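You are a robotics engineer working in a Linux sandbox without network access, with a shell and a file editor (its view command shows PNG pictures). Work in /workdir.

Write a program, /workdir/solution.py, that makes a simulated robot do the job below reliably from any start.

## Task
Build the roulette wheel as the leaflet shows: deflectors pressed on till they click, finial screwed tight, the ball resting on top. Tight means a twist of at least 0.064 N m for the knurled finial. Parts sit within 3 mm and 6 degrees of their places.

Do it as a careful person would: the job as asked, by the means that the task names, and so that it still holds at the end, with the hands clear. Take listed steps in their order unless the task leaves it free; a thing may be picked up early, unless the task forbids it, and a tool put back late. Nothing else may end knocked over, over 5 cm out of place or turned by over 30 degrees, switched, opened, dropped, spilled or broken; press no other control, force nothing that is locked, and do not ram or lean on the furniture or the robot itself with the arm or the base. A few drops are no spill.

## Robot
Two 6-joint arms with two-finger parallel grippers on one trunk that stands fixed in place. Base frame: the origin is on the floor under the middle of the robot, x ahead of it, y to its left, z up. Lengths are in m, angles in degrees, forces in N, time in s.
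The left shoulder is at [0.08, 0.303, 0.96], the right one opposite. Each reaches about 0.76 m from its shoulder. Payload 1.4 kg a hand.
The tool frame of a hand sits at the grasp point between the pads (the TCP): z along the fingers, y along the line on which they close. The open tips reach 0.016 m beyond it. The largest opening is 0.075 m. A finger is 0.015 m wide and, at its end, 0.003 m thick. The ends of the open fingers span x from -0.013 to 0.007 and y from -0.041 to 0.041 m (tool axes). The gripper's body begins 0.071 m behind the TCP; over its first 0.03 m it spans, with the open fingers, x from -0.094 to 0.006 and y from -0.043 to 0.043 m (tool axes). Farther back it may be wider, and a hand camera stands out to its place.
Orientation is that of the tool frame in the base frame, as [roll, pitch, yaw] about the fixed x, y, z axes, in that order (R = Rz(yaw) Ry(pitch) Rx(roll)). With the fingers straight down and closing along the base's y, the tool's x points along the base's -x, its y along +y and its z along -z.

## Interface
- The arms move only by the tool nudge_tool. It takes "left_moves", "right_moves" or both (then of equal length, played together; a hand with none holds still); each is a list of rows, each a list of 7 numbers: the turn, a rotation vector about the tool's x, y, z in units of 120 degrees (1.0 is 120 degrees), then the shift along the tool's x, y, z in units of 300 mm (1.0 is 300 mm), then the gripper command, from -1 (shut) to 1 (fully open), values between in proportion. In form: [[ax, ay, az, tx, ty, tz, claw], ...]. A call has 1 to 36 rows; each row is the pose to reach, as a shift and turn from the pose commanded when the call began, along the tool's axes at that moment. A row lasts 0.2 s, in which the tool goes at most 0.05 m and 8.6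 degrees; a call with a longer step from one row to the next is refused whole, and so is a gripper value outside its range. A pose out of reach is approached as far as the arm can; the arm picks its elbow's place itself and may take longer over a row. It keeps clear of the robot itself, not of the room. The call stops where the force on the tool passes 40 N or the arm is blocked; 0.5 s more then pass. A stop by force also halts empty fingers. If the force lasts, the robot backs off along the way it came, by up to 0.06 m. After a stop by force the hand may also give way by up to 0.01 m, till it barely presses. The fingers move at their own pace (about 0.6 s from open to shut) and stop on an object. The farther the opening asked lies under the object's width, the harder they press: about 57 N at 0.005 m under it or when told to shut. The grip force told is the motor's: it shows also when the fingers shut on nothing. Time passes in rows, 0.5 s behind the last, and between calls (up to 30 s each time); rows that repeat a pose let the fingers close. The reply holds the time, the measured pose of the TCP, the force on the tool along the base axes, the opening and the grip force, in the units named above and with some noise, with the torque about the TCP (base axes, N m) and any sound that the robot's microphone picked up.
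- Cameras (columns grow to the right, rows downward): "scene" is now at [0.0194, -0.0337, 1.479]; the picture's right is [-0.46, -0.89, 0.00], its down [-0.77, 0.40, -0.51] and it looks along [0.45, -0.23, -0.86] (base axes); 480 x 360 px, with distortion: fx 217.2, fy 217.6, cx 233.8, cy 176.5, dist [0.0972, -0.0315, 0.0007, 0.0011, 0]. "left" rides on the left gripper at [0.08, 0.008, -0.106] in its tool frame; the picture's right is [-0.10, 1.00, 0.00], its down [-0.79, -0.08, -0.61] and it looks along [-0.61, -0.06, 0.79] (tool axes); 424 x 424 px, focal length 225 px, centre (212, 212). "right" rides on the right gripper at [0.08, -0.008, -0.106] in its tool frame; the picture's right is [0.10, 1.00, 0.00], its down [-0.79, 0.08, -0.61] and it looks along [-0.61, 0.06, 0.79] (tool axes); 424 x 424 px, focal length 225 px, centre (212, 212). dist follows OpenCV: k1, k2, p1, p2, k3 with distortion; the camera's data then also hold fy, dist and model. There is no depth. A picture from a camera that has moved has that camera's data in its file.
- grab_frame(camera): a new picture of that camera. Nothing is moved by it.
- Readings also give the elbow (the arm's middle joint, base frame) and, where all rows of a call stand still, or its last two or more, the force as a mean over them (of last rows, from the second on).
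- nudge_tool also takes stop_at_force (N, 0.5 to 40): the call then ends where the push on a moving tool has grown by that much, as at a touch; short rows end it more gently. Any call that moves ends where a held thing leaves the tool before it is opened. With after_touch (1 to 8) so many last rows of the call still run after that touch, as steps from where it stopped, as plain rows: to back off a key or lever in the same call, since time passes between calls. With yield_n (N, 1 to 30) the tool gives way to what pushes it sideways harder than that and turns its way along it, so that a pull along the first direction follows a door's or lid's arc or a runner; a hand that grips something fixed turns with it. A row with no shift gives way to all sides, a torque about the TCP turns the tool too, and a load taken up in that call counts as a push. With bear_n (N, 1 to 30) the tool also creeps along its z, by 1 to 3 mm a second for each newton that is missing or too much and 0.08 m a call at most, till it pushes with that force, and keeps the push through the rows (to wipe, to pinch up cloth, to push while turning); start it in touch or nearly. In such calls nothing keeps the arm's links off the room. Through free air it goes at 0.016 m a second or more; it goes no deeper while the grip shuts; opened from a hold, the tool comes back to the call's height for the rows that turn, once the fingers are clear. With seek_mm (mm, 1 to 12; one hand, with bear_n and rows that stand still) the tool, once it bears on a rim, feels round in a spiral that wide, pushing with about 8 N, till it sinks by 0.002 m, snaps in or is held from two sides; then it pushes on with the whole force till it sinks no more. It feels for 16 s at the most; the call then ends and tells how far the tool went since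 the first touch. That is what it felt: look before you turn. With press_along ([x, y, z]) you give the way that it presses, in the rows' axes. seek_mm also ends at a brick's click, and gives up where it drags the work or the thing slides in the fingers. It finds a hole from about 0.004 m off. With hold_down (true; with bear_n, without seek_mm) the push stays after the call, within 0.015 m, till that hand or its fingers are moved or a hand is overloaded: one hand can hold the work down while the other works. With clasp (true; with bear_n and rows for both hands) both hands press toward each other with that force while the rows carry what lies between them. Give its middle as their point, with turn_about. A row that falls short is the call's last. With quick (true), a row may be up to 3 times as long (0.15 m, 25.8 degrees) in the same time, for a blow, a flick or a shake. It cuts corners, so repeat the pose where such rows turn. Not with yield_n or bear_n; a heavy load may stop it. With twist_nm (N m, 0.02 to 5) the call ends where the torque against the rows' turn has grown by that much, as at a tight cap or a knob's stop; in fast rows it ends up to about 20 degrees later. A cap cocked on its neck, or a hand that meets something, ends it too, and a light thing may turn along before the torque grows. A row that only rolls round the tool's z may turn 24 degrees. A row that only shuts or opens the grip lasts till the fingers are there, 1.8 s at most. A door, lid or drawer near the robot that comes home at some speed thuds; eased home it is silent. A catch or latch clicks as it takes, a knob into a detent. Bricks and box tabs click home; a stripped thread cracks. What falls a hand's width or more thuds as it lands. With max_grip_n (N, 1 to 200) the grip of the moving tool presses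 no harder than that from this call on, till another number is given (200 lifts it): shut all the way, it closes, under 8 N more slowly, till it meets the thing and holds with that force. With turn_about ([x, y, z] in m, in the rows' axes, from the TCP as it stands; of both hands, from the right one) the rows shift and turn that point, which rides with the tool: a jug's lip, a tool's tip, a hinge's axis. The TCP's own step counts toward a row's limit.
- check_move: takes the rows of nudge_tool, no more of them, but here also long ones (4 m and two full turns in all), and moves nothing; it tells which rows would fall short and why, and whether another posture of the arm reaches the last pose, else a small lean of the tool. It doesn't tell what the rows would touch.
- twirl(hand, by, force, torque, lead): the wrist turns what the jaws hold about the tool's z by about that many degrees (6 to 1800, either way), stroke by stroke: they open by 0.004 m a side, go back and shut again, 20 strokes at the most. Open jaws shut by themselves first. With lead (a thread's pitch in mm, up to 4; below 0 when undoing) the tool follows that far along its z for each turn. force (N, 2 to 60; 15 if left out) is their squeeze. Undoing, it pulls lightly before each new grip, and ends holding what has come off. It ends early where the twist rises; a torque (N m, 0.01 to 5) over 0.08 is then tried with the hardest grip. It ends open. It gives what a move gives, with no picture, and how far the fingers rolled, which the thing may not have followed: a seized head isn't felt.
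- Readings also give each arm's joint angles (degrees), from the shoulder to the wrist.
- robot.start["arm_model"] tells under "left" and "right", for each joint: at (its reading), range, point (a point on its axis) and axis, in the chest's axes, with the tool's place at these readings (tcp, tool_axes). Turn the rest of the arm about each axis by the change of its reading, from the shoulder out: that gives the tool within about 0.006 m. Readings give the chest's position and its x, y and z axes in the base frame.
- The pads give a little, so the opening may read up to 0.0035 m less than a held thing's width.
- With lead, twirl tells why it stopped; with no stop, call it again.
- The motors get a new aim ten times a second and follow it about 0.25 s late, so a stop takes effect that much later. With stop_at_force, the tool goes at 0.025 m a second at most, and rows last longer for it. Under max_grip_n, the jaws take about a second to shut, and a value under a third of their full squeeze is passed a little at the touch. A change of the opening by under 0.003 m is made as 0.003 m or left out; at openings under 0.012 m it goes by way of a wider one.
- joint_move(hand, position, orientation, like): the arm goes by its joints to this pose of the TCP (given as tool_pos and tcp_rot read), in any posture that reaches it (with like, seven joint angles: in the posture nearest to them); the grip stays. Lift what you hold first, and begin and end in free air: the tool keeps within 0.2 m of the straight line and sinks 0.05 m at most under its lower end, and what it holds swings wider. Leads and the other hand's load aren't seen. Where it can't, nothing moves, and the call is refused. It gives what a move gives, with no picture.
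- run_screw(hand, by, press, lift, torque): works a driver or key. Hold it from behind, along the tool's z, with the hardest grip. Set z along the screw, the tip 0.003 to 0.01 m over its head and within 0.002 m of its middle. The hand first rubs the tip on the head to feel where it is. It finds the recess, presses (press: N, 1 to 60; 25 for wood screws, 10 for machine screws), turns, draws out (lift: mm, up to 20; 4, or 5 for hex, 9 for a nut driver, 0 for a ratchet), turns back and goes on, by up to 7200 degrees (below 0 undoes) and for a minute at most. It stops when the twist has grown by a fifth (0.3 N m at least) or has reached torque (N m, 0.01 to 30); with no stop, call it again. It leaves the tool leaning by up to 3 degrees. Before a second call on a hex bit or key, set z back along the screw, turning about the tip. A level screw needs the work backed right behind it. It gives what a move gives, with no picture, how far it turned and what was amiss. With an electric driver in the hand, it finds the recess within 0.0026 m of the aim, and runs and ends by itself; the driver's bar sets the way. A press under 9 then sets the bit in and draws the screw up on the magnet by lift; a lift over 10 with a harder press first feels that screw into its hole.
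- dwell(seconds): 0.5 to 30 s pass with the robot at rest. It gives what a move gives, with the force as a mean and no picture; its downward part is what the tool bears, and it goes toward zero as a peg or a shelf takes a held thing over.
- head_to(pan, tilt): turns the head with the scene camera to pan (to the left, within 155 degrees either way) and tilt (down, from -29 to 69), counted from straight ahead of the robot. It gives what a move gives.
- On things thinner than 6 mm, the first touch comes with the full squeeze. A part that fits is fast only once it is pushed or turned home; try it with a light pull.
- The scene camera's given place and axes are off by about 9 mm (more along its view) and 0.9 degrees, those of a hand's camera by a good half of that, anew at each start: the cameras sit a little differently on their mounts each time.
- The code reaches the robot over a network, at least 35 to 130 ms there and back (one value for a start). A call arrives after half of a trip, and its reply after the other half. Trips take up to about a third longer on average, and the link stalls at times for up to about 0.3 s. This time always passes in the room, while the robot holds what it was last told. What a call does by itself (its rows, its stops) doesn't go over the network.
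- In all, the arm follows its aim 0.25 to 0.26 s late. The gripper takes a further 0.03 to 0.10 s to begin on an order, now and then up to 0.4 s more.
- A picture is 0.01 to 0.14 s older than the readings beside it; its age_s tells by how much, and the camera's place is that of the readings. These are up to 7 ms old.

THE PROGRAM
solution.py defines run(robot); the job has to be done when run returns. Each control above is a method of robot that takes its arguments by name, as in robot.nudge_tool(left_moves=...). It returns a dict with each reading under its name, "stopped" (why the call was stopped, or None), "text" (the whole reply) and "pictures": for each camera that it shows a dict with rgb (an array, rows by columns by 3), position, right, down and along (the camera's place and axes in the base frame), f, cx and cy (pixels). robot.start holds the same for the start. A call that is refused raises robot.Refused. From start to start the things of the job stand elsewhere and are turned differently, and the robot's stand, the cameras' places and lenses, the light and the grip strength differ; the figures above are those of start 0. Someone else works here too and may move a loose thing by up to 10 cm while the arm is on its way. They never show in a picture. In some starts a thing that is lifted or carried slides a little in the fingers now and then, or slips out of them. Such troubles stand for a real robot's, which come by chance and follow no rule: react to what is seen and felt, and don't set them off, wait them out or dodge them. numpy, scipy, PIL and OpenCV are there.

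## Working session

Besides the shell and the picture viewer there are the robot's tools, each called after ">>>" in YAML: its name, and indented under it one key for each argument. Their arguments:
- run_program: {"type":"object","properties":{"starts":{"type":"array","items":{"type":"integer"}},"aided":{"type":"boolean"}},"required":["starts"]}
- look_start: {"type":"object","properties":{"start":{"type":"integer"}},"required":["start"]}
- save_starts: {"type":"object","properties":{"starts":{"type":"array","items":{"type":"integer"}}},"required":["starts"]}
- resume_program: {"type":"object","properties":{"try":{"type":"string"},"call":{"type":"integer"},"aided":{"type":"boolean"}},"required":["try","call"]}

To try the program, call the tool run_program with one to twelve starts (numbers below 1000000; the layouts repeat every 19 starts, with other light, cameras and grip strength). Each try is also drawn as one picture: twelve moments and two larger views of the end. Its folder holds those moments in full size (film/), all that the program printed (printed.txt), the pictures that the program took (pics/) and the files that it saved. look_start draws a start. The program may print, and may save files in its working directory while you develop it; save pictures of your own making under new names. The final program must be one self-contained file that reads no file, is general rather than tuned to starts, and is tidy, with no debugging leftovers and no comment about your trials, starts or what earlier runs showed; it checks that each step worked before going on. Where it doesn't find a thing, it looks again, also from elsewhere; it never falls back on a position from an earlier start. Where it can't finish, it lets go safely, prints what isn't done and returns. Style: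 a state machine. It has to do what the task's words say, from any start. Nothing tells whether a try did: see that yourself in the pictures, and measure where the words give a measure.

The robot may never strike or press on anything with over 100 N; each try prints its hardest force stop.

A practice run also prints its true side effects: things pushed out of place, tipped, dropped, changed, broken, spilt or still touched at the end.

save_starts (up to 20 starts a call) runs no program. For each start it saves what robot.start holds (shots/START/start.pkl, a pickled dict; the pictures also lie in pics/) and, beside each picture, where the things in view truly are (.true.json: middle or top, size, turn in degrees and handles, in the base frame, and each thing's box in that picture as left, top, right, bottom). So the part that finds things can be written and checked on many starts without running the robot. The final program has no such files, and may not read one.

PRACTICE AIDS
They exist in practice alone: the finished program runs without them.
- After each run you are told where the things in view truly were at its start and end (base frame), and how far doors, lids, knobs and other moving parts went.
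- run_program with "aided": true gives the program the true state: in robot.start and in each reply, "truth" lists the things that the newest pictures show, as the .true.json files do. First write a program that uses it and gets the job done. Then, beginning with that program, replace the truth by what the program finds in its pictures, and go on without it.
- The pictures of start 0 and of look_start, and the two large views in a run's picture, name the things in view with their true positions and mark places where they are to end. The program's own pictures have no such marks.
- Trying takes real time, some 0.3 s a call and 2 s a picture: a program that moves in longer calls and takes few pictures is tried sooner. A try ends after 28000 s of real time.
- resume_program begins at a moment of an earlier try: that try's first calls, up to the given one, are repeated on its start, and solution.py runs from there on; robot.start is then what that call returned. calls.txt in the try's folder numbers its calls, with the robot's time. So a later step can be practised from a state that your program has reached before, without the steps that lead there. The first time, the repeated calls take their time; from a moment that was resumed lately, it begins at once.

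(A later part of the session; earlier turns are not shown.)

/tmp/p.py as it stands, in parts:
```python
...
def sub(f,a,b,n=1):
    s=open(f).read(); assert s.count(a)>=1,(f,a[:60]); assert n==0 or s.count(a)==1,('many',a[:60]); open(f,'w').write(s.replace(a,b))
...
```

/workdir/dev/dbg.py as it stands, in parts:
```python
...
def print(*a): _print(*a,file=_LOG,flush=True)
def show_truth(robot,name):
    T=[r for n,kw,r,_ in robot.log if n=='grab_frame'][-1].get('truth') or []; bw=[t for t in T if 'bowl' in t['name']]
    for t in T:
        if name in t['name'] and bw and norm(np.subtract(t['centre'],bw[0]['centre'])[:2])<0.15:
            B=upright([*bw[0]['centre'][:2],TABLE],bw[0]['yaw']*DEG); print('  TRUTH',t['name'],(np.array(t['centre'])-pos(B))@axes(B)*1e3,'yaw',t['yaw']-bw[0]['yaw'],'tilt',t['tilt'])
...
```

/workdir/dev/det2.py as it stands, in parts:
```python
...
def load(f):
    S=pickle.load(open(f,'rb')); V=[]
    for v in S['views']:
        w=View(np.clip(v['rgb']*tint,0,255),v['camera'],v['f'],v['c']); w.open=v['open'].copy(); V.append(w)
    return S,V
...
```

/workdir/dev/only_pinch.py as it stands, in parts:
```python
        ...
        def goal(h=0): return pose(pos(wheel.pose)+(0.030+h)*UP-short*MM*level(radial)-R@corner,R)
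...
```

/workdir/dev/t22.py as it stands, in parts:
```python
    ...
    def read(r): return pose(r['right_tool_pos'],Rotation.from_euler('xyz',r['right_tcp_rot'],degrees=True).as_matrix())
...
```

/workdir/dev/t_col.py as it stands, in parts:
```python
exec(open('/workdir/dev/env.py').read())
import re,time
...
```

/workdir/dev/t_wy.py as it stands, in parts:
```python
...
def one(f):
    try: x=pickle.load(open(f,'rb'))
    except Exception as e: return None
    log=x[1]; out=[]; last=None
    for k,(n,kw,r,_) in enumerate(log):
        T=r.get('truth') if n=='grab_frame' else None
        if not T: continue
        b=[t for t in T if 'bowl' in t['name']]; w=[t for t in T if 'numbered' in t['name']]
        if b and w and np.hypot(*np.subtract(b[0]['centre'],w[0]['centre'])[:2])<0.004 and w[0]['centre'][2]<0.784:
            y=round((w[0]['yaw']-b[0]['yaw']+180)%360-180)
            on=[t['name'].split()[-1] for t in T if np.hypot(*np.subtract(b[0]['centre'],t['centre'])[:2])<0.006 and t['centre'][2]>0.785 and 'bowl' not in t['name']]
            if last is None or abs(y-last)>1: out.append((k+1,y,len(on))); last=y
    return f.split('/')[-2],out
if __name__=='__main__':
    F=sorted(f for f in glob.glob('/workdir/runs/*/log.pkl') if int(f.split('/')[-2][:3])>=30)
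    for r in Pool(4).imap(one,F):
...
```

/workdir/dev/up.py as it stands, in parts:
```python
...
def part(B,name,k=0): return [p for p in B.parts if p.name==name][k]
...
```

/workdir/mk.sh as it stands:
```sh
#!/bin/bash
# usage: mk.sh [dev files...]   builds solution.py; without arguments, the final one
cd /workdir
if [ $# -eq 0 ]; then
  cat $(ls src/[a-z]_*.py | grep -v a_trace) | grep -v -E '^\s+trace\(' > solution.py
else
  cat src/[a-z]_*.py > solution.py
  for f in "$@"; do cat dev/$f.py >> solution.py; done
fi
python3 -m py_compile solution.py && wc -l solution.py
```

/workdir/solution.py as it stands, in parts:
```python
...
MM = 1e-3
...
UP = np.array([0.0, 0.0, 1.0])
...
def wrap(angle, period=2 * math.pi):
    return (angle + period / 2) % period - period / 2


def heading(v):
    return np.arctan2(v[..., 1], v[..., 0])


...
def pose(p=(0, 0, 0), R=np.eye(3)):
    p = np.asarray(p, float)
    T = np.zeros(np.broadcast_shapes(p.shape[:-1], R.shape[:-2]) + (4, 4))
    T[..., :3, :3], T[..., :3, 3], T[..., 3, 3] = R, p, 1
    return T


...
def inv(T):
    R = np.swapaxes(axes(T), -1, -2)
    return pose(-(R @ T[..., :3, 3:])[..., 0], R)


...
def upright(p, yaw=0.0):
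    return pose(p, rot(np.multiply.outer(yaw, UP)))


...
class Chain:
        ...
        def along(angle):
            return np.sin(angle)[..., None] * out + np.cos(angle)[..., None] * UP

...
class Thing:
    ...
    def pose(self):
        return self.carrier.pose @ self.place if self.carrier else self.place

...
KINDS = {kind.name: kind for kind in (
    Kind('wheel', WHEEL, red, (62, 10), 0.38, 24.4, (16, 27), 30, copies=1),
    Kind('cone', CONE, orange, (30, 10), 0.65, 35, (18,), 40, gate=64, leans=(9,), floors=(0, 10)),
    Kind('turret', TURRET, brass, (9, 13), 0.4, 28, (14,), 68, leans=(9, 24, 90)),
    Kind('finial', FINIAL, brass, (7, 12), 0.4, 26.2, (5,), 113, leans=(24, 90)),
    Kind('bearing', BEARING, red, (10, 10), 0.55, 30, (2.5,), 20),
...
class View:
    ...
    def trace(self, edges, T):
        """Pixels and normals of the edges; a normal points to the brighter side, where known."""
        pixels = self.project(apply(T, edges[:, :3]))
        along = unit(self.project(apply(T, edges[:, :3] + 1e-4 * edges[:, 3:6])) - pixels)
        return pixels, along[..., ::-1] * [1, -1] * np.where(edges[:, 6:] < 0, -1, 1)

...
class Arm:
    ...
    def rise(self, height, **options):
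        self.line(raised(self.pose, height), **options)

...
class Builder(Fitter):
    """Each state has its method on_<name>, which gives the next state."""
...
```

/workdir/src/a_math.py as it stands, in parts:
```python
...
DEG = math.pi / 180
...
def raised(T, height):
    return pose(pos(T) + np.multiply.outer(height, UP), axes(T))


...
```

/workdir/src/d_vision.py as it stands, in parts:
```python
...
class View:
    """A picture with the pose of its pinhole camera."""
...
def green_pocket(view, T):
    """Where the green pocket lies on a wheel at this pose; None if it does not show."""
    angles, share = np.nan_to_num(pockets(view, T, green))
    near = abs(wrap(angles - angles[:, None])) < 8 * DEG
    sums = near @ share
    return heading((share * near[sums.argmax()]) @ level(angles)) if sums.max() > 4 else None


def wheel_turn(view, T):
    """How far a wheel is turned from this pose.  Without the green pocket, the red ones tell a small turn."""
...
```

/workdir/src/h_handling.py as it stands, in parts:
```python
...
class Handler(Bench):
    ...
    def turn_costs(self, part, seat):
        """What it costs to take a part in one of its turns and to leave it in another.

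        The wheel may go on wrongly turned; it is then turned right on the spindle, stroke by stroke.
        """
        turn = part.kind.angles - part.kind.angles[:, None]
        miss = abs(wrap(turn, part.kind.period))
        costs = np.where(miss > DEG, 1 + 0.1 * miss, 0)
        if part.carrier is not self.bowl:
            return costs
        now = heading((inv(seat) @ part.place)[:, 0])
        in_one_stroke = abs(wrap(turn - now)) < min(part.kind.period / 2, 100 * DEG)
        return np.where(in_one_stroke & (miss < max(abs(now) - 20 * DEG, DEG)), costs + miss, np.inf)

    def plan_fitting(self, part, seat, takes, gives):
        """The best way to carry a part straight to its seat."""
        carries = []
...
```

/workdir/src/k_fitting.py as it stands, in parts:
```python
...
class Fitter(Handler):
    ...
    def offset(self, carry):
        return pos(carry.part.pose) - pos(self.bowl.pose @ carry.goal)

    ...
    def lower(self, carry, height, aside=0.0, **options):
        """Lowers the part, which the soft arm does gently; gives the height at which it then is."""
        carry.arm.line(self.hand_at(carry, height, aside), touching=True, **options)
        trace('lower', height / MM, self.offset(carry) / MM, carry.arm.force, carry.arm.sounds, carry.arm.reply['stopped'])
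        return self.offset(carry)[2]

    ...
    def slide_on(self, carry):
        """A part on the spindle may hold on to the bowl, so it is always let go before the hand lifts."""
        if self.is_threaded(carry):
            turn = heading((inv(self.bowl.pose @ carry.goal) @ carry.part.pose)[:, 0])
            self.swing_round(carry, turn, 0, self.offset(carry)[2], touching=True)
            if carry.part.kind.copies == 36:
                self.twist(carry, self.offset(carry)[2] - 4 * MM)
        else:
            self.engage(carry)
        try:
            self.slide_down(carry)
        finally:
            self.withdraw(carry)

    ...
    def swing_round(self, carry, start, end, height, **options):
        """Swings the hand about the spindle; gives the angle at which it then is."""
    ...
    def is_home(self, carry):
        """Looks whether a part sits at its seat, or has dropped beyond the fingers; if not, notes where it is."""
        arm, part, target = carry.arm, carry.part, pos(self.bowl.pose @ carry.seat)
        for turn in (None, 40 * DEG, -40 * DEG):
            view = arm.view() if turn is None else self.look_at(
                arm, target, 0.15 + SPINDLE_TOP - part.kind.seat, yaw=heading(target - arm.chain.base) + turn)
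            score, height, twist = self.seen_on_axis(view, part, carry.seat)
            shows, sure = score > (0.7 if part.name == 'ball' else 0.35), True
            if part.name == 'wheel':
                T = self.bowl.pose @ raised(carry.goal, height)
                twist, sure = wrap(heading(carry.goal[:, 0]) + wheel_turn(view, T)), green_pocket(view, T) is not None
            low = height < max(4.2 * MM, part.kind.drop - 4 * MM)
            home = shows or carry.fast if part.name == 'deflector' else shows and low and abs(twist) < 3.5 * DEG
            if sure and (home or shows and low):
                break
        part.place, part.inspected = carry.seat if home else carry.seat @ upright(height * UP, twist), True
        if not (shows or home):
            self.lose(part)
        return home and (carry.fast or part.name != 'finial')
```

```bash
cd /workdir && grep -n "class Kind" -A75 src/c_models.py | head -130; grep -n "def shows" -B2 -A10 src/*.py; grep -n "def hand_over" -B25 -A8 src/*.py; cat dev/only_wheel.py; cat dev/env.py dev/p.py
```

```text
140:class Kind:
141-    """A kind of part: how it looks, how it is held and where it goes.  Lengths are given in mm."""
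142-    name: str
143-    shape: Shape
144-    paint: object          # its colour,
145-    ring: tuple            # and the radius and height of a circle on it that shows this colour
146-    least: float           # the score from which a fit counts
147-    width: float           # between the fingers
148-    lows: tuple            # how far above its base the fingertips may be
149-    seat: float            # the height of its base in the bowl
150-    gate: float = 124      # the top of what it goes over
151-    copies: int = 36       # in how many turns it looks alike
152-    yaws: tuple = (0,)     # the ways to grip it within one such turn, in degrees
153-    leans: tuple = ()      # how else than flat it may lie, in degrees
154-    floors: tuple = (0,)   # how high above the table it may rest
155-    grip: float = 200      # the hardest grip on it, in N
156-
157-    def __post_init__(self):
158-        self.ring, self.width, self.lows, self.seat, self.gate, self.floors = (
159-            np.multiply(length, MM) for length in (self.ring, self.width, self.lows, self.seat, self.gate, self.floors))
160-        self.period = 2 * math.pi / self.copies
161-        self.radius, self.height = norm(self.shape.points[:, :2]).max(), self.shape.points[:, 2].max()
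162-        pitches = [*range(-35, 63, 4)] + [-90, -70, -50, 75, 90, 105, 120] * (90 in self.leans)
163-        self.yaw, self.pitch, low = (grid(self.yaws, pitches, self.lows) * [DEG, DEG, 1]).T
164-        self.sideways = abs(self.pitch - 13 * DEG) > 50 * DEG    # only for a part that lies on its side
165-        R, edge = hand_axes(self.yaw, self.pitch), 3 * MM * np.clip(self.pitch / (20 * DEG), -1, 1) * ~self.sideways
166-        rise = np.where(self.sideways, self.height / 2, low + (6.8 * MM - abs(edge)) * abs(np.sin(self.pitch)))
167-        tips = np.outer(rise, UP) - edge[:, None] * R[..., 0] + 6 * MM * self.sideways[:, None] * R[..., 2]
168-        self.pinch = low - self.lows[0]
169-        self.drop = max(0.0, 0.046 - self.seat - self.lows[0])    # any deeper, the spindle would meet the palm
170-        self.angles = wrap(np.linspace(0, 2 * math.pi, self.copies if self.copies > 1 else 36, endpoint=False))
171-        self.turns = upright((0, 0, 0), self.angles)
172-        self.grasps = self.turns[:, None] @ pose(tips - TIP * R[..., 2], R)
173-
174-    def rests(self, place, flat):
175-        """The poses in which it may lie at a place on the table: flat, or else leaning."""
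176-        yaws = np.arange(0, self.period - DEG, 12 * DEG) if self.copies > 1 else [0]
177-        leaning = np.multiply(self.leans, DEG), np.arange(12) * 30 * DEG
178-        lean, yaw, floor = grid(*(([0], yaws) if flat else leaning), self.floors).T
179-        R = rot(np.outer(yaw, UP)) @ rot(np.outer(lean, [0, 1, 0]))
180-        T = pose(place - R @ self.shape.centre, R)
181-        return raised(T, TABLE + floor - apply(T, self.shape.points)[..., 2].min(-1))
182-
183-
184-# The plainest come first: what is found is masked in the search for the rest.
185-KINDS = {kind.name: kind for kind in (
186-    Kind('wheel', WHEEL, red, (62, 10), 0.38, 24.4, (16, 27), 30, copies=1),
187-    Kind('cone', CONE, orange, (30, 10), 0.65, 35, (18,), 40, gate=64, leans=(9,), floors=(0, 10)),
188-    Kind('turret', TURRET, brass, (9, 13), 0.4, 28, (14,), 68, leans=(9, 24, 90)),
189-    Kind('finial', FINIAL, brass, (7, 12), 0.4, 26.2, (5,), 113, leans=(24, 90)),
190-    Kind('bearing', BEARING, red, (10, 10), 0.55, 30, (2.5,), 20),
191-    Kind('collar', COLLAR, red, (7.5, 7), 0.65, 20, (2,), 104, leans=(24, 40, 90)),
192-    Kind('ball', BALL, white, (3, 16), 1.15, 16, (5,), 134.8, gate=134.8, floors=(10, 0), grip=16),
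193-    Kind('spacer', SPACER, white, (8, 12), 0.8, 22, (2.5,), 8, leans=(90,)),
194-    Kind('cross', CROSS, jagged, (9, 10), 0.3, 22.2, (2.5,), 93, copies=4),
195-    Kind('deflector', DEFLECTOR, jagged, (5, 7), 0.24, 12.4, (2,), 50.2, gate=56.2, copies=2, yaws=(0, 36, -36)))}
196-
197-
198-class Part(Thing):
199-    def __init__(self, kind):
200-        super().__init__(kind.shape)
201-        self.kind, self.name = kind, kind.name
202-        self.grasp = self.gripped = self.came_from = None
203-        self.inspected, self.tried = False, []    # looked at closely where it lies; the closing lines tried there
204-
205-    @property
206-    def askew(self):
207-        """Whether it is tilted, or rests on some other loose part."""
208-        perched = not self.carrier and self.pose[2, 3] > TABLE + 5 * MM
209-        return self.name != 'ball' and (tilt_of(self.pose) > 4 * DEG or perched)
src/d_vision.py-53-        self.fields = {}
src/d_vision.py-54-
src/d_vision.py:55:    def shows(self, pixels):
src/d_vision.py-56-        return sample(self.open, pixels)[..., 0] > 0
src/d_vision.py-57-
src/d_vision.py-58-    def in_sight(self, points, others):
src/d_vision.py-59-        seen = self.shows(self.project(points))
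src/d_vision.py-60-        for other in others:
src/d_vision.py-61-            seen[seen] = ~other.hides(points[seen], self.eye)
src/d_vision.py-62-        return seen
src/d_vision.py-63-
src/d_vision.py-64-    def takes_in(self, places, within=0.46):
src/d_vision.py-65-        """Which places of the table it sees from near and steeply enough to tell small things."""
src/c_models.py-66-
src/c_models.py-67-
src/c_models.py-68-@dataclass(eq=False)
src/c_models.py-69-class Thing:
src/c_models.py-70-    """A shape at a place: on the table, or relative to the arm or thing that carries it."""
src/c_models.py-71-    shape: Shape
src/c_models.py-72-    place: np.ndarray = None
src/c_models.py-73-    carrier: object = None
src/c_models.py-74-    name: str = 'bowl'
src/c_models.py-75-
src/c_models.py-76-    @property
src/c_models.py-77-    def pose(self):
src/c_models.py-78-        return self.carrier.pose @ self.place if self.carrier else self.place
src/c_models.py-79-
src/c_models.py-80-    @property
src/c_models.py-81-    def centre(self):
src/c_models.py-82-        return apply(self.pose, self.shape.centre[None])[0]
src/c_models.py-83-
src/c_models.py-84-    def local(self, points):
src/c_models.py-85-        T = self.pose
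src/c_models.py-86-        return (points - pos(T)) @ axes(T)
src/c_models.py-87-
src/c_models.py-88-    def hides(self, points, eye):
src/c_models.py-89-        return self.shape.hides(self.local(points), self.local(eye))
src/c_models.py-90-
src/c_models.py:91:    def hand_over(self, carrier):
src/c_models.py-92-        T = self.pose
src/c_models.py-93-        self.carrier, self.place = carrier, inv(carrier.pose) @ T if carrier else T
src/c_models.py-94-
src/c_models.py-95-
src/c_models.py-96-def clearance(points, things, enough=0.03):
src/c_models.py-97-    """The least distance from the things for each set of points, told up to `enough`."""
src/c_models.py-98-    least = np.full(points.shape[:-1], float(enough))
src/c_models.py-99-    for thing in things:

_i0=Builder.__init__
def _i1(self,robot):
    _i0(self,robot); self.todo=[s for s in self.todo if s[0].name in ('spacer','bearing','wheel','cone')]
Builder.__init__=_i1
import glob,pickle,json,sys,time
for _f in sorted(glob.glob('/workdir/src/[a-y]_*.py')): exec(compile(open(_f).read(),_f,'exec'))
np.set_printoptions(linewidth=200,suppress=True,precision=2)
def canvas(view,s=1): return cv2.resize(np.uint8(view.image[...,::-1]),None,fx=s,fy=s,interpolation=cv2.INTER_CUBIC)
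def draw(im,view,shape,T,s=1,col=(0,255,0),others=(),r=0,every=2.5):
    e=view.outline(shape,T,others,every)
    for u in view.trace(e,T)[0]: cv2.circle(im,tuple(np.int32(np.round((u+0.5)*s-0.5))),r,col,-1)
def sheet(L,n,name='z'):
    L=list(L); L+=[np.zeros_like(L[0])]*(-len(L)%n)
    cv2.imwrite(f'/workdir/pics/{name}.png',np.vstack([np.hstack(L[k:k+n]) for k in range(0,len(L),n)]))
import re
def sub(f,a,b,n=1):
    s=open(f).read(); assert s.count(a)>=1,(f,a[:60]); assert n==0 or s.count(a)==1,('many',a[:60]); open(f,'w').write(s.replace(a,b))
def between(f,a,b,new):
    s=open(f).read(); i=s.index(a); j=s.index(b,i+1) if b else len(s); open(f,'w').write(s[:i]+new+s[j:])
```

```bash
cd /workdir && cat src/k_fitting.py | grep -n "trace" ; grep -n "class HandView" -A40 src/*.py | head -70; grep -n "def things" -A14 src/f_bench.py; grep -n "^CONE\|^WHEEL\|^TURRET" -A4 src/c_models.py; sed -n '/^class Arm/,/^# ---/p' src/e_arm.py | head -260
```

```text
28:        trace('aligned', height / MM, gap(carry.arm.pose, self.hand_at(carry, height)) / spread(MM, DEG))
38:        trace('lower', height / MM, self.offset(carry) / MM, carry.arm.force, carry.arm.sounds, carry.arm.reply['stopped'])
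48:        trace('wriggle', height / MM, self.offset(carry) / MM, arm.force)
58:        trace('centre', np.mean(ends, 0) / MM)
85:            trace('dab', count, self.offset(carry) / MM, aim / MM, arm.force)
91:            trace('rests', self.offset(carry) / MM)
194:        trace('ends', back / DEG, forth / DEG)
200:            trace('stroke', angle / DEG, reached / DEG, height / MM, self.offset(carry) / MM, arm.force, arm.reply[arm.side + '_ft_torque'], bool(arm.reply['stopped']))
241:        trace('height', part.name, best[0], best[1] / MM, best[2] / DEG)
src/e_arm.py:102:class HandView(View):
src/e_arm.py-103-    """A picture of a hand's camera, which keeps the posture that it was taken in."""
src/e_arm.py-104-
src/e_arm.py-105-    def __init__(self, arm, picture):
src/e_arm.py-106-        super().__init__(picture['rgb'], None, picture['f'], (picture['cx'] - 0.5, picture['cy'] - 0.5))
src/e_arm.py-107-        self.arm, self.links, self.opening = arm, arm.links, arm.opening
src/e_arm.py-108-        self.recall()
src/e_arm.py-109-
src/e_arm.py-110-    def recall(self):
src/e_arm.py-111-        """Brings the camera's pose up to date with the calibration."""
src/e_arm.py-112-        self.arm.calibration.visit(self.arm, self.links)
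src/e_arm.py-113-        self.hand = self.arm.calibration.hand(self.arm, self.links)
src/e_arm.py-114-        self.camera = self.hand @ self.arm.mount
src/e_arm.py-115-
src/e_arm.py-116-    def without_hand(self):
src/e_arm.py-117-        self.recall()
src/e_arm.py-118-        for corners in sides(FINGER.corners, self.opening) + [PALM.corners]:
src/e_arm.py-119-            self.cover(apply(self.hand, corners))
src/e_arm.py-120-        self.cover_shape(PLATE, np.eye(4))
src/e_arm.py-121-        return self
src/e_arm.py-122-
src/e_arm.py-123-    def share_in_sight(self, thing):
src/e_arm.py-124-        """How much of a thing's outline lies in the open part of the picture, if it is near enough."""
src/e_arm.py-125-        self.recall()
src/e_arm.py-126-        edges = self.outline(thing.shape, thing.pose, every=5, whole=True)
src/e_arm.py-127-        points = apply(thing.pose, edges[:, :3])
src/e_arm.py-128-        return np.mean(self.shows(self.project(points)) & (norm(points - self.eye) < 0.5)) if len(points) else 0.0
src/e_arm.py-129-
src/e_arm.py-130-    def spot(self, kind, place):
src/e_arm.py-131-        """The best fit of a kind of part near a place, with its pose in the hand's frame."""
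src/e_arm.py-132-        found = spot_part(self, kind, place)
src/e_arm.py-133-        found.pose = inv(self.hand) @ found.pose
src/e_arm.py-134-        return found
src/e_arm.py-135-
src/e_arm.py-136-
src/e_arm.py-137-class Arm:
src/e_arm.py-138-    """One arm: its readings, its command, its camera, and its moves in true poses."""
src/e_arm.py-139-    ROW_SHIFT, ROW_TURN, MOST_ROWS = 0.04, 7.5 * DEG, 36
src/e_arm.py-140-    PLAY = np.array([0.14, 0, 0, 0, 0.09, 0.04]) * DEG
src/e_arm.py-141-    STIFFNESS = np.array([80, 80, 80, 10, 10, 10])
src/e_arm.py-142-    DEAD = PLAY + np.array([0.14, 0.32, 0.18, 0.14, 0.16, 0.18]) * DEG
23:    def things(self, *without):
24-        """All that stands on the table."""
25-        return [thing for thing in [self.bowl, self.leaflet, self.stand] + self.parts
26-                if thing.place is not None and thing not in without and thing.carrier not in self.arms]
27-
28-    def loose(self, *without):
29-        return [part for part in self.parts if part in self.things(*without) and not part.carrier]
30-
31-    # ---- moving through the air
32-
33-    def parking(self, arm):
34-        return self.PARKED * [arm.sign, 1, 1, 1, 1, 1]
35-
36-    def use(self, arm):
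37-        """One arm works at a time; the other waits out of the way."""
21:WHEEL = Shape(Lathe((5, 0), (85, 0, 0), (85, 10, 0), (48.5, 10, 0), (12.2, 10), (12.2, 34, 0), (5, 34, 0)))
22:CONE = Shape(Lathe((12.3, 0), (49, 0), (49, 2, 0), (18.3, 16, 0), (17.3, 28, 0), (12.3, 28, 0)))
23:TURRET = Shape(Lathe((5.2, 0), (18, 0, 0), (18, 2, 0), (10.7, 7.4, 0), (10.7, 21), (14.2, 23.5), (14.2, 25, 0),
24-                     (5.2, 25, 0)))
25-CROSS = Shape(
26-    Lathe((5.4, 0), (11, 0, 0), (11, 11, 0), (5.4, 11, 0)),
27-    *[(Lathe((0, 10), (2.5, 10), (2.5, 37), (0, 37)), pose(5.5 * MM * UP, swing_onto(UP, level(a))))
class Arm:
    """One arm: its readings, its command, its camera, and its moves in true poses."""
    ROW_SHIFT, ROW_TURN, MOST_ROWS = 0.04, 7.5 * DEG, 36
    PLAY = np.array([0.14, 0, 0, 0, 0.09, 0.04]) * DEG
    STIFFNESS = np.array([80, 80, 80, 10, 10, 10])
    DEAD = PLAY + np.array([0.14, 0.32, 0.18, 0.14, 0.16, 0.18]) * DEG

    def __init__(self, robot, side, calibration):
        self.robot, self.side, self.calibration = robot, side, calibration
        self.index, self.sign = (0, 1) if side == 'left' else (1, -1)
        self.chain = Chain(np.add(robot.start['chest position'], [0.06, 0.3 * self.sign, 0]))
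        self.q, self.play, self.sounds = None, np.zeros(6), ''
        self.take(robot.start)
        self.command, self.sag, self.taken_up = self.read, np.zeros(6), np.zeros(6)
        self.claw = 1.0
        self.held = None
        self.mount = self.first_mount = inv(self.read) @ camera_of(robot.start['pictures'][side])

    def take(self, reply):
        self.reply = reply
        turn = Rotation.from_euler('xyz', reply[self.side + '_tcp_rot'], degrees=True)
        self.read = pose(reply[self.side + '_tool_pos'], turn.as_matrix())
        self.opening = reply[self.side + '_gripper_width']
        self.force = np.array(reply[self.side + '_force'])
        self.sounds += str(reply.get('heard') or '')
        before, self.q = self.q, self.chain.inverse(self.read)
        if before is not None:
            self.play = np.clip(self.play - (self.q - before), -self.PLAY, self.PLAY)
        self.calibration.visit(self, self.links)

    @property
    def links(self):
        """The joints' angles, which trail the motors' by their play."""
        return self.q + self.play

    @property
    def pose(self):
        return self.calibration.hand(self, self.links)

    def distance(self, places):
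        return norm((places - self.chain.base)[..., :2])

    def joints_for(self, T):
        """The joints' angles at which the tool has this true pose."""
        read = T @ inv(self.pose) @ self.read
        for _ in range(3):
            q = self.chain.inverse(read)
            read = T @ inv(self.calibration.hand(self, q)) @ self.chain.forward(q)
        return self.chain.inverse(read)

    def reaches(self, T):
        """The joints' slack at true poses."""
        return self.chain.slack(self.joints_for(T))

    def send(self, commands, touching=False, **options):
        """Runs through commanded poses, a row each.  In free air, notes how the joints sag."""
        for first in range(0, len(commands), self.MOST_ROWS):
            batch = self.chain.bent(np.array(commands[first:first + self.MOST_ROWS]))
            relative = inv(self.command) @ batch
            rows = np.column_stack([rotvec(axes(relative)) / (120 * DEG), pos(relative) / 0.3,
                                    np.full(len(batch), self.claw)])
            self.take(self.robot.nudge_tool(**{self.side + '_moves': rows.tolist()}, **options))
            for turn in np.diff(self.chain.inverse(np.array([self.command, *batch])), axis=0):
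                self.taken_up = np.clip(self.taken_up + turn, -self.DEAD, self.DEAD)
            self.command = batch[-1]
            if self.reply['stopped']:
                self.command = self.read
                return False
            if 'out of reach' in self.reply['text']:
                self.command = self.chain.forward(self.links + self.taken_up + self.sag)
                return False
        if not touching:
            self.sag += 0.7 * (self.chain.inverse(self.command) - self.links - self.taken_up - self.sag)
        return True

    def eased(self, path, pace=1.0):
        """The poses of path(0..1) in rows that begin and end gently, and are short for a stretched arm."""
        poses = path(np.linspace(0, 1, 21))
        fine, strain = gap(poses[1:], poses[:-1]), self.chain.strain(self.chain.inverse(poses)).max()
        pace = min(pace, 1 / (1 + 0.6 * strain))
        rows = 20 * max(norm(fine[:, :3]).max() / self.ROW_SHIFT, norm(fine[:, 3:]).max() / self.ROW_TURN) / pace
        speeds = np.ones(max(1, math.ceil(rows)))
        if len(speeds) > 1:
            speeds = np.hstack([0.4, speeds, 0.5, 0.15])
        return path(np.cumsum(speeds) / speeds.sum())

    def swing(self, goal, pace=1.0):
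        """Goes to a posture, straight in the joints' space."""
        for _ in range(5):
            q = self.chain.inverse(self.command)
            if self.send(self.eased(lambda u: self.chain.forward(q + np.outer(u, goal + self.sag - q)), pace)):
                return
            if not self.reply['stopped'] and abs(self.q - goal).max() < 10 * DEG:
                return
            if not self.chain.strain(self.q) or 'left the tool' in str(self.reply['stopped']):
                break
            pace = min(pace, 0.4)
        raise Trouble(f'the {self.side} arm was stopped: {self.reply["stopped"] or "out of reach"}')

    def glide(self, command, pace=1.0, **options):
        """Moves the commanded pose in a straight line."""
        step = gap(command, self.command)
        return self.send(self.eased(lambda u: moved(self.command, np.outer(u, step)), pace), **options)

    def command_for(self, T, push=(0, 0, 0)):
        """The command that takes the tool to a true pose, there to push with the fingertips by a force."""
        goal = self.joints_for(T)
        take_up = np.clip(self.taken_up + 3 * (goal - self.links), -self.DEAD, self.DEAD)
        give = np.hstack([push, np.cross(TIP * T[:3, 2], push)]) @ self.chain.jacobian(goal) / self.STIFFNESS
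        return self.chain.forward(goal + self.sag + take_up + give)

    def line(self, T, push=(0, 0, 0), **options):
        return self.glide(self.command_for(T, push), 0.3, **options)

    def miss(self, T):
        """How far the fingertips are from a pose; height counts less, a degree as a millimetre."""
        tips = pose([0, 0, TIP])
        step = gap(T @ tips, self.pose @ tips)
        return max(norm(step[:2]), abs(step[2]) / 1.5, norm(step[3:] * [1, 1, 0.5]) * 0.7 * MM / DEG)

    def settle(self, T, within=0.7 * MM):
        """Moves and corrects till the soft joints have truly brought the tool to a pose."""
        sag, stalls = self.sag.copy(), 0
        for _ in range(7):
            if self.miss(T) < within:
                return
            before = self.pose
            self.line(T)
            stalls = stalls + 1 if self.miss(T) > max(3 * MM, 2.5 * self.miss(before)) else 0
            if stalls > 1:
                self.sag = sag
                trace('blocked', self.miss(T) / MM, self.force)
                raise Trouble(f'something is in the way of the {self.side} hand')

    def rise(self, height, **options):
        self.line(raised(self.pose, height), **options)

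    def dab(self, T):
        """Comes down through a pose by the shoulder alone, which is surer than by three sticking joints."""
        shoulder = np.eye(6)[1]
        turn = shoulder / self.distance(pos(T))
        self.settle(self.calibration.hand(self, self.joints_for(T) - 3 * MM * turn), 0.5 * MM)
        goal = self.chain.inverse(self.command) + 11 * MM * turn + shoulder * (self.DEAD - self.taken_up)
        self.glide(self.chain.forward(goal), 0.2, touching=True)

    def set_opening(self, opening, **options):
        self.claw = float(np.clip(2 * opening / FULL_OPENING - 1, -1, 1))
        self.send([self.command] * 2, touching=True, **options)

    def picture(self):
        return HandView(self, self.robot.grab_frame(camera=self.side)['pictures'][self.side])

    def view(self):
        return self.picture().without_hand()

    def clearance(self, T, things, floor=0.0):
        """How near the hand, with what it holds, comes to the things at true poses."""
        points = hand_points(self.opening)
        if self.held:
            points = np.vstack([points, apply(self.held.place, self.held.shape.points)])
        points = apply(T, points)
        return np.minimum(clearance(points, things), points[..., 2].min(-1) - TABLE - floor)
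```

```bash
cd /workdir && cat > dev/t_wt.py <<'E'
exec(open('/workdir/dev/env.py').read())
from multiprocessing import Pool
def one(f):
    try: st,log,marks=pickle.load(open(f,'rb'))
    except Exception: return None
    out=[]
    for m in marks or []:
        if m[1]!='bowl' or m[5]<0.6 or not m[0] or log[m[0]-1][0]!='grab_frame': continue
        r=log[m[0]-1][2]; T=r.get('truth')
        if not T: continue
        b=[t for t in T if 'bowl' in t['name']]; w=[t for t in T if 'numbered' in t['name']]
        if not(b and w): continue
        on=[t['name'].split()[-1] for t in T if np.hypot(*np.subtract(b[0]['centre'],t['centre'])[:2])<0.006 and t['centre'][2]>0.785 and 'bowl' not in t['name']]
        c=[t for t in T if 'cone' in t['name'] and t['centre'][2]<0.792]
        if on!=['cone'] or not c: continue
        p=list(r['pictures'].values())[0]
        v=View(p['rgb'],m[2],p['f'],(p['cx']-.5,p['cy']-.5)); W=raised(m[4],0.030)
        y=(w[0]['yaw']-b[0]['yaw']+180)%360-180
        g=green_pocket(v,W); out.append((None if g is None else round(g/DEG-y,1),round(wheel_turn(v,W)/DEG-y,1)))
        if len(out)==2: break
    return f.split('/')[-2],out
if __name__=='__main__':
    F=sorted(f for f in glob.glob('/workdir/runs/*/log.pkl') if int(f.split('/')[-2][:3])>=46)
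    for r in Pool(4).imap(one,F):
        if r and r[1]: print(r[0],*[f'{a} / {b}  ' for a,b in r[1]])
E
timeout 550 python3 dev/t_wt.py
```

```text
046_start38 1.2 / 0.4  
046_start41 0.5 / -0.4  
046_start42 0.2 / -0.8  
046_start46 0.9 / 0.0  
046_start47 0.1 / -0.1  
047_start50 0.9 / 0.0  
047_start54 0.6 / -0.1  
047_start55 1.2 / -0.1  
047_start56 0.5 / -0.1  
047_start63 None / -0.0   None / -0.0  
047_start64 1.8 / 0.3  
047_start66 0.5 / -0.1  
047_start67 1.2 / 0.4  
060_start2 1.3 / -0.2  
061_start70 0.5 / -0.5  
061_start71 0.5 / -0.3  
061_start72 0.1 / -0.4   -0.1 / -0.5  
061_start73 0.5 / -0.3  
061_start75 1.0 / 0.2  
061_start76 0.4 / -0.9  
061_start78 0.7 / -0.3   None / -0.4  
061_start83 1.8 / 0.7  
063_start74 1.0 / -0.0  
063_start82 None / 0.4  
063_start84 0.8 / 0.3  
063_start85 0.1 / -0.3  
063_start86 1.5 / 0.4  
063_start87 0.8 / 0.3  
063_start88 -0.1 / -0.6  
063_start89 1.4 / 0.2  
063_start90 0.9 / 0.0   None / -0.2  
063_start91 0.7 / -0.2   0.4 / -0.3  
064_start0 0.4 / -0.5  
064_start14 0.5 / -0.4  
064_start16 0.3 / -0.4  
064_start4 -0.2 / -1.0  
064_start6 None / 0.3  
065_start1 0.0 / -0.6  
065_start4 -0.1 / -0.8  
066_start1 0.3 / -0.4  
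066_start13 0.9 / 0.5  
066_start4 0.2 / -0.8  
066_start5 0.8 / -0.1  
```

```bash
cd /workdir && mkdir -p dev/bak/s068 && cp src/*.py solution.py dev/bak/s068/ && python3 - <<'E'
exec(open('dev/p.py').read())
f='src/h_handling.py'
sub(f,'''        The wheel may go on wrongly turned; it is then turned right on the spindle, stroke by stroke.
        """
        turn = part.kind.angles - part.kind.angles[:, None]
        miss = abs(wrap(turn, part.kind.period))
        costs = np.where(miss > DEG, 1 + 0.1 * miss, 0)
        if part.carrier is not self.bowl:
            return costs
        now = heading((inv(seat) @ part.place)[:, 0])
        in_one_stroke = abs(wrap(turn - now)) < min(part.kind.period / 2, 100 * DEG)
''','''        The wheel may go on wrongly turned; it is then turned right on the spindle, stroke by stroke.
        A cone that lies on the wheel has the wheel's turn, and takes it along.
        """
        threaded = part.carrier is self.bowl
        period = KINDS['wheel' if threaded and part.name == 'cone' else part.name].period
        turn = part.kind.angles - part.kind.angles[:, None]
        miss = abs(wrap(turn, period))
        costs = np.where(miss > DEG, 1 + 0.1 * miss, 0)
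        if not threaded:
            return costs
        now = heading((inv(seat) @ part.place)[:, 0])
        in_one_stroke = abs(wrap(turn - now)) < min(period / 2, 100 * DEG)
''')
f='src/k_fitting.py'
sub(f,'''            turn = heading((inv(self.bowl.pose @ carry.goal) @ carry.part.pose)[:, 0])
            self.swing_round(carry, turn, 0, self.offset(carry)[2], touching=True)
            if carry.part.kind.copies == 36:
                self.twist(carry, self.offset(carry)[2] - 4 * MM)
''','''            turn, height = heading((inv(self.bowl.pose @ carry.goal) @ carry.part.pose)[:, 0]), self.offset(carry)[2]
            if carry.part.name == 'cone' and height < self.SUNK:
                height = -4 * MM
                self.lower(carry, height, turn=turn)
            self.swing_round(carry, turn, 0, height, touching=True)
            if carry.part.kind.copies == 36 and height > 0:
                self.twist(carry, height - 4 * MM)
''')
sub(f,'''                height = -4 * MM
                self.lower(carry, height, turn=turn)
''','''                height = -4 * MM
                carry.arm.rise(height, touching=True)
''')
sub(f,'''            if part.name == 'wheel':
                T = self.bowl.pose @ raised(carry.goal, height)
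                twist, sure = wrap(heading(carry.goal[:, 0]) + wheel_turn(view, T)), green_pocket(view, T) is not None
''','''            if part.name in ('wheel', 'cone'):
                wheel = raised(carry.goal, height) if part.name == 'wheel' else pose(KINDS['wheel'].seat * UP)
                T = self.bowl.pose @ wheel
                twist, sure = wrap(heading(wheel[:, 0]) + wheel_turn(view, T)), green_pocket(view, T) is not None
                trace('twist', twist / DEG, sure)
''')
sub(f,'''        """Looks whether a part sits at its seat, or has dropped beyond the fingers; if not, notes where it is."""
''','''        """Looks whether a part sits at its seat, or has dropped beyond the fingers; if not, notes where it is.

        The cone may turn the wheel as it goes on, so the wheel's turn counts as its own.
        """
''')
E
cat > dev/only_twist.py <<'E'

_i0=Builder.__init__
def _i1(self,robot):
    _i0(self,robot); self.todo=[s for s in self.todo if s[0].name in ('spacer','bearing','wheel','cone')]
    X=[-30,8,60,-6,-130,25][int(abs(robot.start['right_force'][0])*10+abs(robot.start['right_tool_pos'][0])*1e4)%6]; print('STAGED',X)
    self.todo=[(k,s@upright((0,0,0),X*DEG) if k.name=='wheel' else s) for k,s in self.todo]
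Builder.__init__=_i1
_home=Builder.is_home
def _h2(self,carry):
    r=_home(self,carry)
    if carry.part.name=='cone': show_truth(self.robot,'numbered')
    return r or (carry.part.name=='wheel' and carry.part.place is not None and carry.part.place[2,3]<carry.seat[2,3]+4*MM)
Builder.is_home=_h2
E
./mk.sh dbg only_twist && diff dev/bak/s068/k_fitting.py src/k_fitting.py
```

```text
2514 solution.py
160,163c160,166
<             turn = heading((inv(self.bowl.pose @ carry.goal) @ carry.part.pose)[:, 0])
<             self.swing_round(carry, turn, 0, self.offset(carry)[2], touching=True)
<             if carry.part.kind.copies == 36:
<                 self.twist(carry, self.offset(carry)[2] - 4 * MM)
---
>             turn, height = heading((inv(self.bowl.pose @ carry.goal) @ carry.part.pose)[:, 0]), self.offset(carry)[2]
>             if carry.part.name == 'cone' and height < self.SUNK:
>                 height = -4 * MM
>                 carry.arm.rise(height, touching=True)
>             self.swing_round(carry, turn, 0, height, touching=True)
>             if carry.part.kind.copies == 36 and height > 0:
>                 self.twist(carry, height - 4 * MM)
245c248,251
<         """Looks whether a part sits at its seat, or has dropped beyond the fingers; if not, notes where it is."""
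---
>         """Looks whether a part sits at its seat, or has dropped beyond the fingers; if not, notes where it is.
> 
>         The cone may turn the wheel as it goes on, so the wheel's turn counts as its own.
>         """
252,254c258,262
<             if part.name == 'wheel':
<                 T = self.bowl.pose @ raised(carry.goal, height)
<                 twist, sure = wrap(heading(carry.goal[:, 0]) + wheel_turn(view, T)), green_pocket(view, T) is not None
---
>             if part.name in ('wheel', 'cone'):
>                 wheel = raised(carry.goal, height) if part.name == 'wheel' else pose(KINDS['wheel'].seat * UP)
>                 T = self.bowl.pose @ wheel
>                 twist, sure = wrap(heading(wheel[:, 0]) + wheel_turn(view, T)), green_pocket(view, T) is not None
>                 trace('twist', twist / DEG, sure)
```

>>> run_program:
  starts: [108,100,112,96,0,4]
  aided: true

```text
start 108: the program ran to its end; ended at 736 s after 435 calls; force stops 0; side effects: none; picture: runs/069_start108/film.png
truly, at the start (base frame, m): roulette bowl middle [0.554, -0.002, 0.797], turned -45.0 degrees; white spacer middle [0.663, -0.283, 0.741], turned 37.0 degrees; ball bearing middle [0.678, -0.217, 0.74], turned 46.0 degrees; numbered wheel middle [0.772, -0.138, 0.752], turned -45.0 degrees; wooden cone middle [0.339, 0.088, 0.749], turned -36.0 degrees; brass turret middle [0.283, 0.238, 0.747], turned -116.0 degrees; cross handle middle [0.451, 0.195, 0.74], turned 25.0 degrees; red collar middle [0.418, 0.337, 0.738], turned 91.0 degrees; knurled finial middle [0.516, 0.245, 0.747], turned -133.0 degrees; diamond deflector middle [0.478, 0.359, 0.74], turned 92.0 degrees; diamond deflector middle [0.351, 0.257, 0.74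], turned 126.0 degrees; diamond deflector middle [0.393, 0.276, 0.74], turned 142.0 degrees; diamond deflector middle [0.308, 0.29, 0.74], turned 68.0 degrees
truly, at the end (base frame, m): roulette bowl middle [0.554, -0.002, 0.797], turned -45.0 degrees; numbered wheel middle [0.554, -0.002, 0.782], turned -45.0 degrees; wooden cone middle [0.554, -0.002, 0.789], turned -50.0 degrees; brass turret middle [0.283, 0.238, 0.747], turned -116.0 degrees; cross handle middle [0.451, 0.195, 0.74], turned 25.0 degrees; red collar middle [0.418, 0.337, 0.738], turned 91.0 degrees; roulette ball middle [0.629, -0.173, 0.753], turned -34.0 degrees; knurled finial middle [0.516, 0.245, 0.747], turned -133.0 degrees; diamond deflector middle [0.351, 0.257, 0.74], turned 126.0 degrees
left [] cpu 113

start 100: the program ran to its end; ended at 438 s after 263 calls; force stops 0; side effects: none; picture: runs/069_start100/film.png
truly, at the start (base frame, m): roulette bowl middle [0.373, -0.337, 0.797], turned -87.0 degrees; white spacer middle [0.316, -0.609, 0.741], turned 71.0 degrees; ball bearing middle [0.261, -0.614, 0.74], turned 134.0 degrees; numbered wheel middle [0.497, -0.67, 0.752], turned -27.0 degrees; wooden cone middle [0.412, -0.03, 0.749], turned 90.0 degrees; brass turret middle [0.321, -0.115, 0.747], turned 167.0 degrees; cross handle middle [0.449, 0.101, 0.74], turned 134.0 degrees; red collar middle [0.434, -0.157, 0.738], turned 50.0 degrees; roulette ball middle [0.325, -0.521, 0.753], turned -89.0 degrees; knurled finial middle [0.56, 0.004, 0.747], turned 81.0 degrees; diamond deflector middle [0.564, -0.089, 0.74], turned -168.0 degrees; diamond deflector middle [0.617, -0.031, 0.74], turned 94.0 degrees; diamond deflector middle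 [0.558, -0.128, 0.74], turned 0.0 degrees; ball stand middle [0.325, -0.521, 0.741], turned -89.0 degrees; roulette leaflet middle [0.706, -0.302, 0.868], turned -94.0 degrees; brown chip carrier middle [0.506, 0.72, 0.87], turned -60.0 degrees
truly, at the end (base frame, m): roulette bowl middle [0.373, -0.337, 0.797], turned -87.0 degrees; numbered wheel middle [0.373, -0.337, 0.782], turned -88.0 degrees; wooden cone middle [0.372, -0.337, 0.789], turned 63.0 degrees; brass turret middle [0.321, -0.115, 0.747], turned 167.0 degrees; cross handle middle [0.449, 0.101, 0.74], turned 134.0 degrees; roulette ball middle [0.325, -0.521, 0.753], turned -89.0 degrees; knurled finial middle [0.56, 0.004, 0.747], turned 81.0 degrees; diamond deflector middle [0.564, -0.089, 0.74], turned -168.0 degrees; diamond deflector middle [0.617, -0.031, 0.74], turned 94.0 degrees; ball stand middle [0.325, -0.521, 0.741], turned -89.0 degrees
left [] cpu 84

start 112: the program ran to its end; ended at 807 s after 405 calls; force stops 0; side effects: none; picture: runs/069_start112/film.png
truly, at the start (base frame, m): roulette bowl middle [0.475, -0.33, 0.797], turned -90.0 degrees; ball bearing middle [0.348, -0.518, 0.74], turned -33.0 degrees; numbered wheel middle [0.588, -0.67, 0.752], turned -43.0 degrees; wooden cone middle [0.581, -0.073, 0.758], turned -162.0 degrees; brass turret middle [0.38, -0.074, 0.747], turned -2.0 degrees; cross handle middle [0.554, -0.106, 0.741], turned -104.0 degrees; red collar middle [0.554, 0.029, 0.738], turned 55.0 degrees; roulette ball middle [0.421, -0.549, 0.753], turned -83.0 degrees; knurled finial middle [0.408, 0.003, 0.747], turned -118.0 degrees; diamond deflector middle [0.481, 0.035, 0.74], turned 83.0 degrees; diamond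 deflector middle [0.656, -0.066, 0.74], turned 4.0 degrees; diamond deflector middle [0.542, 0.112, 0.74], turned -130.0 degrees; diamond deflector middle [0.475, -0.056, 0.74], turned -163.0 degrees; ball stand middle [0.421, -0.549, 0.741], turned -83.0 degrees; price card middle [0.628, 0.675, 0.96], turned -62.0 degrees
truly, at the end (base frame, m): roulette bowl middle [0.475, -0.33, 0.797], turned -90.0 degrees; white spacer middle [0.475, -0.33, 0.749], turned -52.0 degrees; ball bearing middle [0.475, -0.33, 0.76], turned -51.0 degrees; numbered wheel middle [0.59, -0.591, 0.767], turned -31.0 degrees; wooden cone middle [0.509, -0.542, 0.749], turned 118.0 degrees; brass turret middle [0.38, -0.074, 0.747], turned -2.0 degrees; cross handle middle [0.554, -0.106, 0.74], turned -104.0 degrees; red collar middle [0.554, 0.029, 0.738], turned 55.0 degrees; roulette ball middle [0.421, -0.549, 0.753], turned -83.0 degrees; knurled finial middle [0.408, 0.003, 0.747], turned -118.0 degrees; diamond deflector middle [0.481, 0.035, 0.74], turned 83.0 degrees; diamond deflector middle [0.475, -0.056, 0.74], turned -163.0 degrees; ball stand middle [0.421, -0.549, 0.741], turned -83.0 degrees
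left ['wheel', 'cone'] cpu 129

start 96: the program ran to its end; ended at 1137 s after 906 calls; force stops 0; side effects: none; picture: runs/069_start96/film.png
truly, at the start (base frame, m): roulette bowl middle [0.393, -0.383, 0.797], turned -93.0 degrees; ball bearing middle [0.295, -0.694, 0.74], turned 114.0 degrees; numbered wheel middle [0.45, -0.681, 0.752], turned -89.0 degrees; wooden cone middle [0.556, -0.096, 0.755], turned 133.0 degrees; brass turret middle [0.492, 0.017, 0.747], turned -102.0 degrees; cross handle middle [0.532, -0.16, 0.741], turned -102.0 degrees; red collar middle [0.507, 0.053, 0.738], turned 150.0 degrees; roulette ball middle [0.262, -0.577, 0.753], turned -104.0 degrees; knurled finial middle [0.385, -0.049, 0.747], turned -178.0 degrees; diamond deflector middle [0.411, -0.189, 0.74], turned -124.0 degrees; diamond deflector middle [0.393, 0.051, 0.74], turned 53.0 degrees; diamond deflector middle [0.374, -0.143, 0.74], turned 102.0 degrees; ball stand middle [0.262, -0.577, 0.741], turned -104.0 degrees; brown chip carrier middle [0.506, 0.67, 0.87], turned -60.0 degrees; price card middle [0.672, 0.545, 0.837], turned -60.0 degrees
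truly, at the end (base frame, m): roulette bowl middle [0.441, -0.454, 0.797], turned -99.0 degrees; numbered wheel middle [0.441, -0.454, 0.782], turned -102.0 degrees; wooden cone middle [0.44, -0.454, 0.789], turned 101.0 degrees; brass turret middle [0.492, 0.017, 0.747], turned -102.0 degrees; cross handle middle [0.532, -0.16, 0.74], turned -103.0 degrees; red collar middle [0.507, 0.053, 0.738], turned 150.0 degrees; roulette ball middle [0.262, -0.577, 0.753], turned -104.0 degrees; knurled finial middle [0.385, -0.049, 0.747], turned -178.0 degrees; diamond deflector middle [0.393, 0.051, 0.74], turned 53.0 degrees; ball stand middle [0.262, -0.577, 0.741], turned -104.0 degrees
left [] cpu 148

start 0: the program ran to its end; ended at 413 s after 244 calls; force stops 0; side effects: none; picture: runs/069_start0/film.png
truly, at the start (base frame, m): roulette bowl middle [0.434, -0.383, 0.797], turned -90.0 degrees; white spacer middle [0.35, -0.636, 0.741], turned 166.0 degrees; ball bearing middle [0.315, -0.682, 0.74], turned -172.0 degrees; numbered wheel middle [0.505, -0.65, 0.752], turned -94.0 degrees; wooden cone middle [0.319, -0.162, 0.749], turned -94.0 degrees; brass turret middle [0.41, -0.05, 0.747], turned 104.0 degrees; cross handle middle [0.44, -0.15, 0.74], turned 177.0 degrees; red collar middle [0.562, -0.026, 0.738], turned -53.0 degrees; roulette ball middle [0.35, -0.57, 0.753], turned -119.0 degrees; knurled finial middle [0.581, -0.119, 0.747], turned -111.0 degrees; diamond deflector middle [0.468, -0.038, 0.74], turned 63.0 degrees; diamond deflector middle [0.504, 0.044, 0.74], turned 151.0 degrees; ball stand middle [0.35, -0.57, 0.741], turned -119.0 degrees; brown chip carrier middle [0.556, 0.67, 0.87], turned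 -60.0 degrees
truly, at the end (base frame, m): roulette bowl middle [0.434, -0.383, 0.797], turned -90.0 degrees; numbered wheel middle [0.433, -0.383, 0.782], turned -90.0 degrees; wooden cone middle [0.433, -0.383, 0.789], turned -168.0 degrees; brass turret middle [0.41, -0.05, 0.747], turned 104.0 degrees; cross handle middle [0.44, -0.15, 0.74], turned 177.0 degrees; red collar middle [0.562, -0.026, 0.738], turned -53.0 degrees; roulette ball middle [0.35, -0.57, 0.753], turned -119.0 degrees; knurled finial middle [0.581, -0.119, 0.747], turned -111.0 degrees; diamond deflector middle [0.468, -0.038, 0.74], turned 63.0 degrees; diamond deflector middle [0.504, 0.044, 0.74], turned 151.0 degrees; ball stand middle [0.35, -0.57, 0.741], turned -119.0 degrees
left [] cpu 89

start 4: the program ran to its end; ended at 448 s after 257 calls; force stops 0; side effects: none; picture: runs/069_start4/film.png
truly, at the start (base frame, m): roulette bowl middle [0.363, -0.339, 0.797], turned -93.0 degrees; white spacer middle [0.286, -0.638, 0.741], turned -160.0 degrees; ball bearing middle [0.267, -0.579, 0.74], turned -45.0 degrees; numbered wheel middle [0.463, -0.694, 0.752], turned -60.0 degrees; wooden cone middle [0.464, -0.06, 0.749], turned -73.0 degrees; brass turret middle [0.315, -0.086, 0.747], turned -178.0 degrees; cross handle middle [0.594, -0.045, 0.74], turned 119.0 degrees; red collar middle [0.44, 0.036, 0.738], turned -97.0 degrees; roulette ball middle [0.295, -0.522, 0.753], turned -90.0 degrees; knurled finial middle [0.497, -0.157, 0.747], turned -26.0 degrees; diamond deflector middle [0.39, 0.034, 0.74], turned -121.0 degrees; diamond deflector middle [0.365, -0.117, 0.74], turned -111.0 degrees; diamond deflector middle [0.353,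 0.169, 0.74], turned 51.0 degrees; diamond deflector middle [0.406, 0.092, 0.74], turned 135.0 degrees; ball stand middle [0.295, -0.522, 0.741], turned -90.0 degrees; brown chip carrier middle [0.506, 0.72, 0.87], turned -60.0 degrees
truly, at the end (base frame, m): roulette bowl middle [0.363, -0.339, 0.797], turned -93.0 degrees; numbered wheel middle [0.363, -0.339, 0.782], turned -92.0 degrees; wooden cone middle [0.363, -0.339, 0.789], turned -85.0 degrees; brass turret middle [0.315, -0.086, 0.747], turned -178.0 degrees; cross handle middle [0.594, -0.045, 0.74], turned 119.0 degrees; red collar middle [0.44, 0.036, 0.738], turned -97.0 degrees; roulette ball middle [0.295, -0.522, 0.753], turned -90.0 degrees; knurled finial middle [0.497, -0.157, 0.747], turned -26.0 degrees; diamond deflector middle [0.39, 0.034, 0.74], turned -121.0 degrees; diamond deflector middle [0.365, -0.117, 0.74], turned -111.0 degrees; diamond deflector middle [0.353, 0.169, 0.74], turned 51.0 degrees; diamond deflector middle [0.406, 0.092, 0.74], turned 135.0 degrees; ball stand middle [0.295, -0.522, 0.741], turned -90.0 degrees
left [] cpu 87
```

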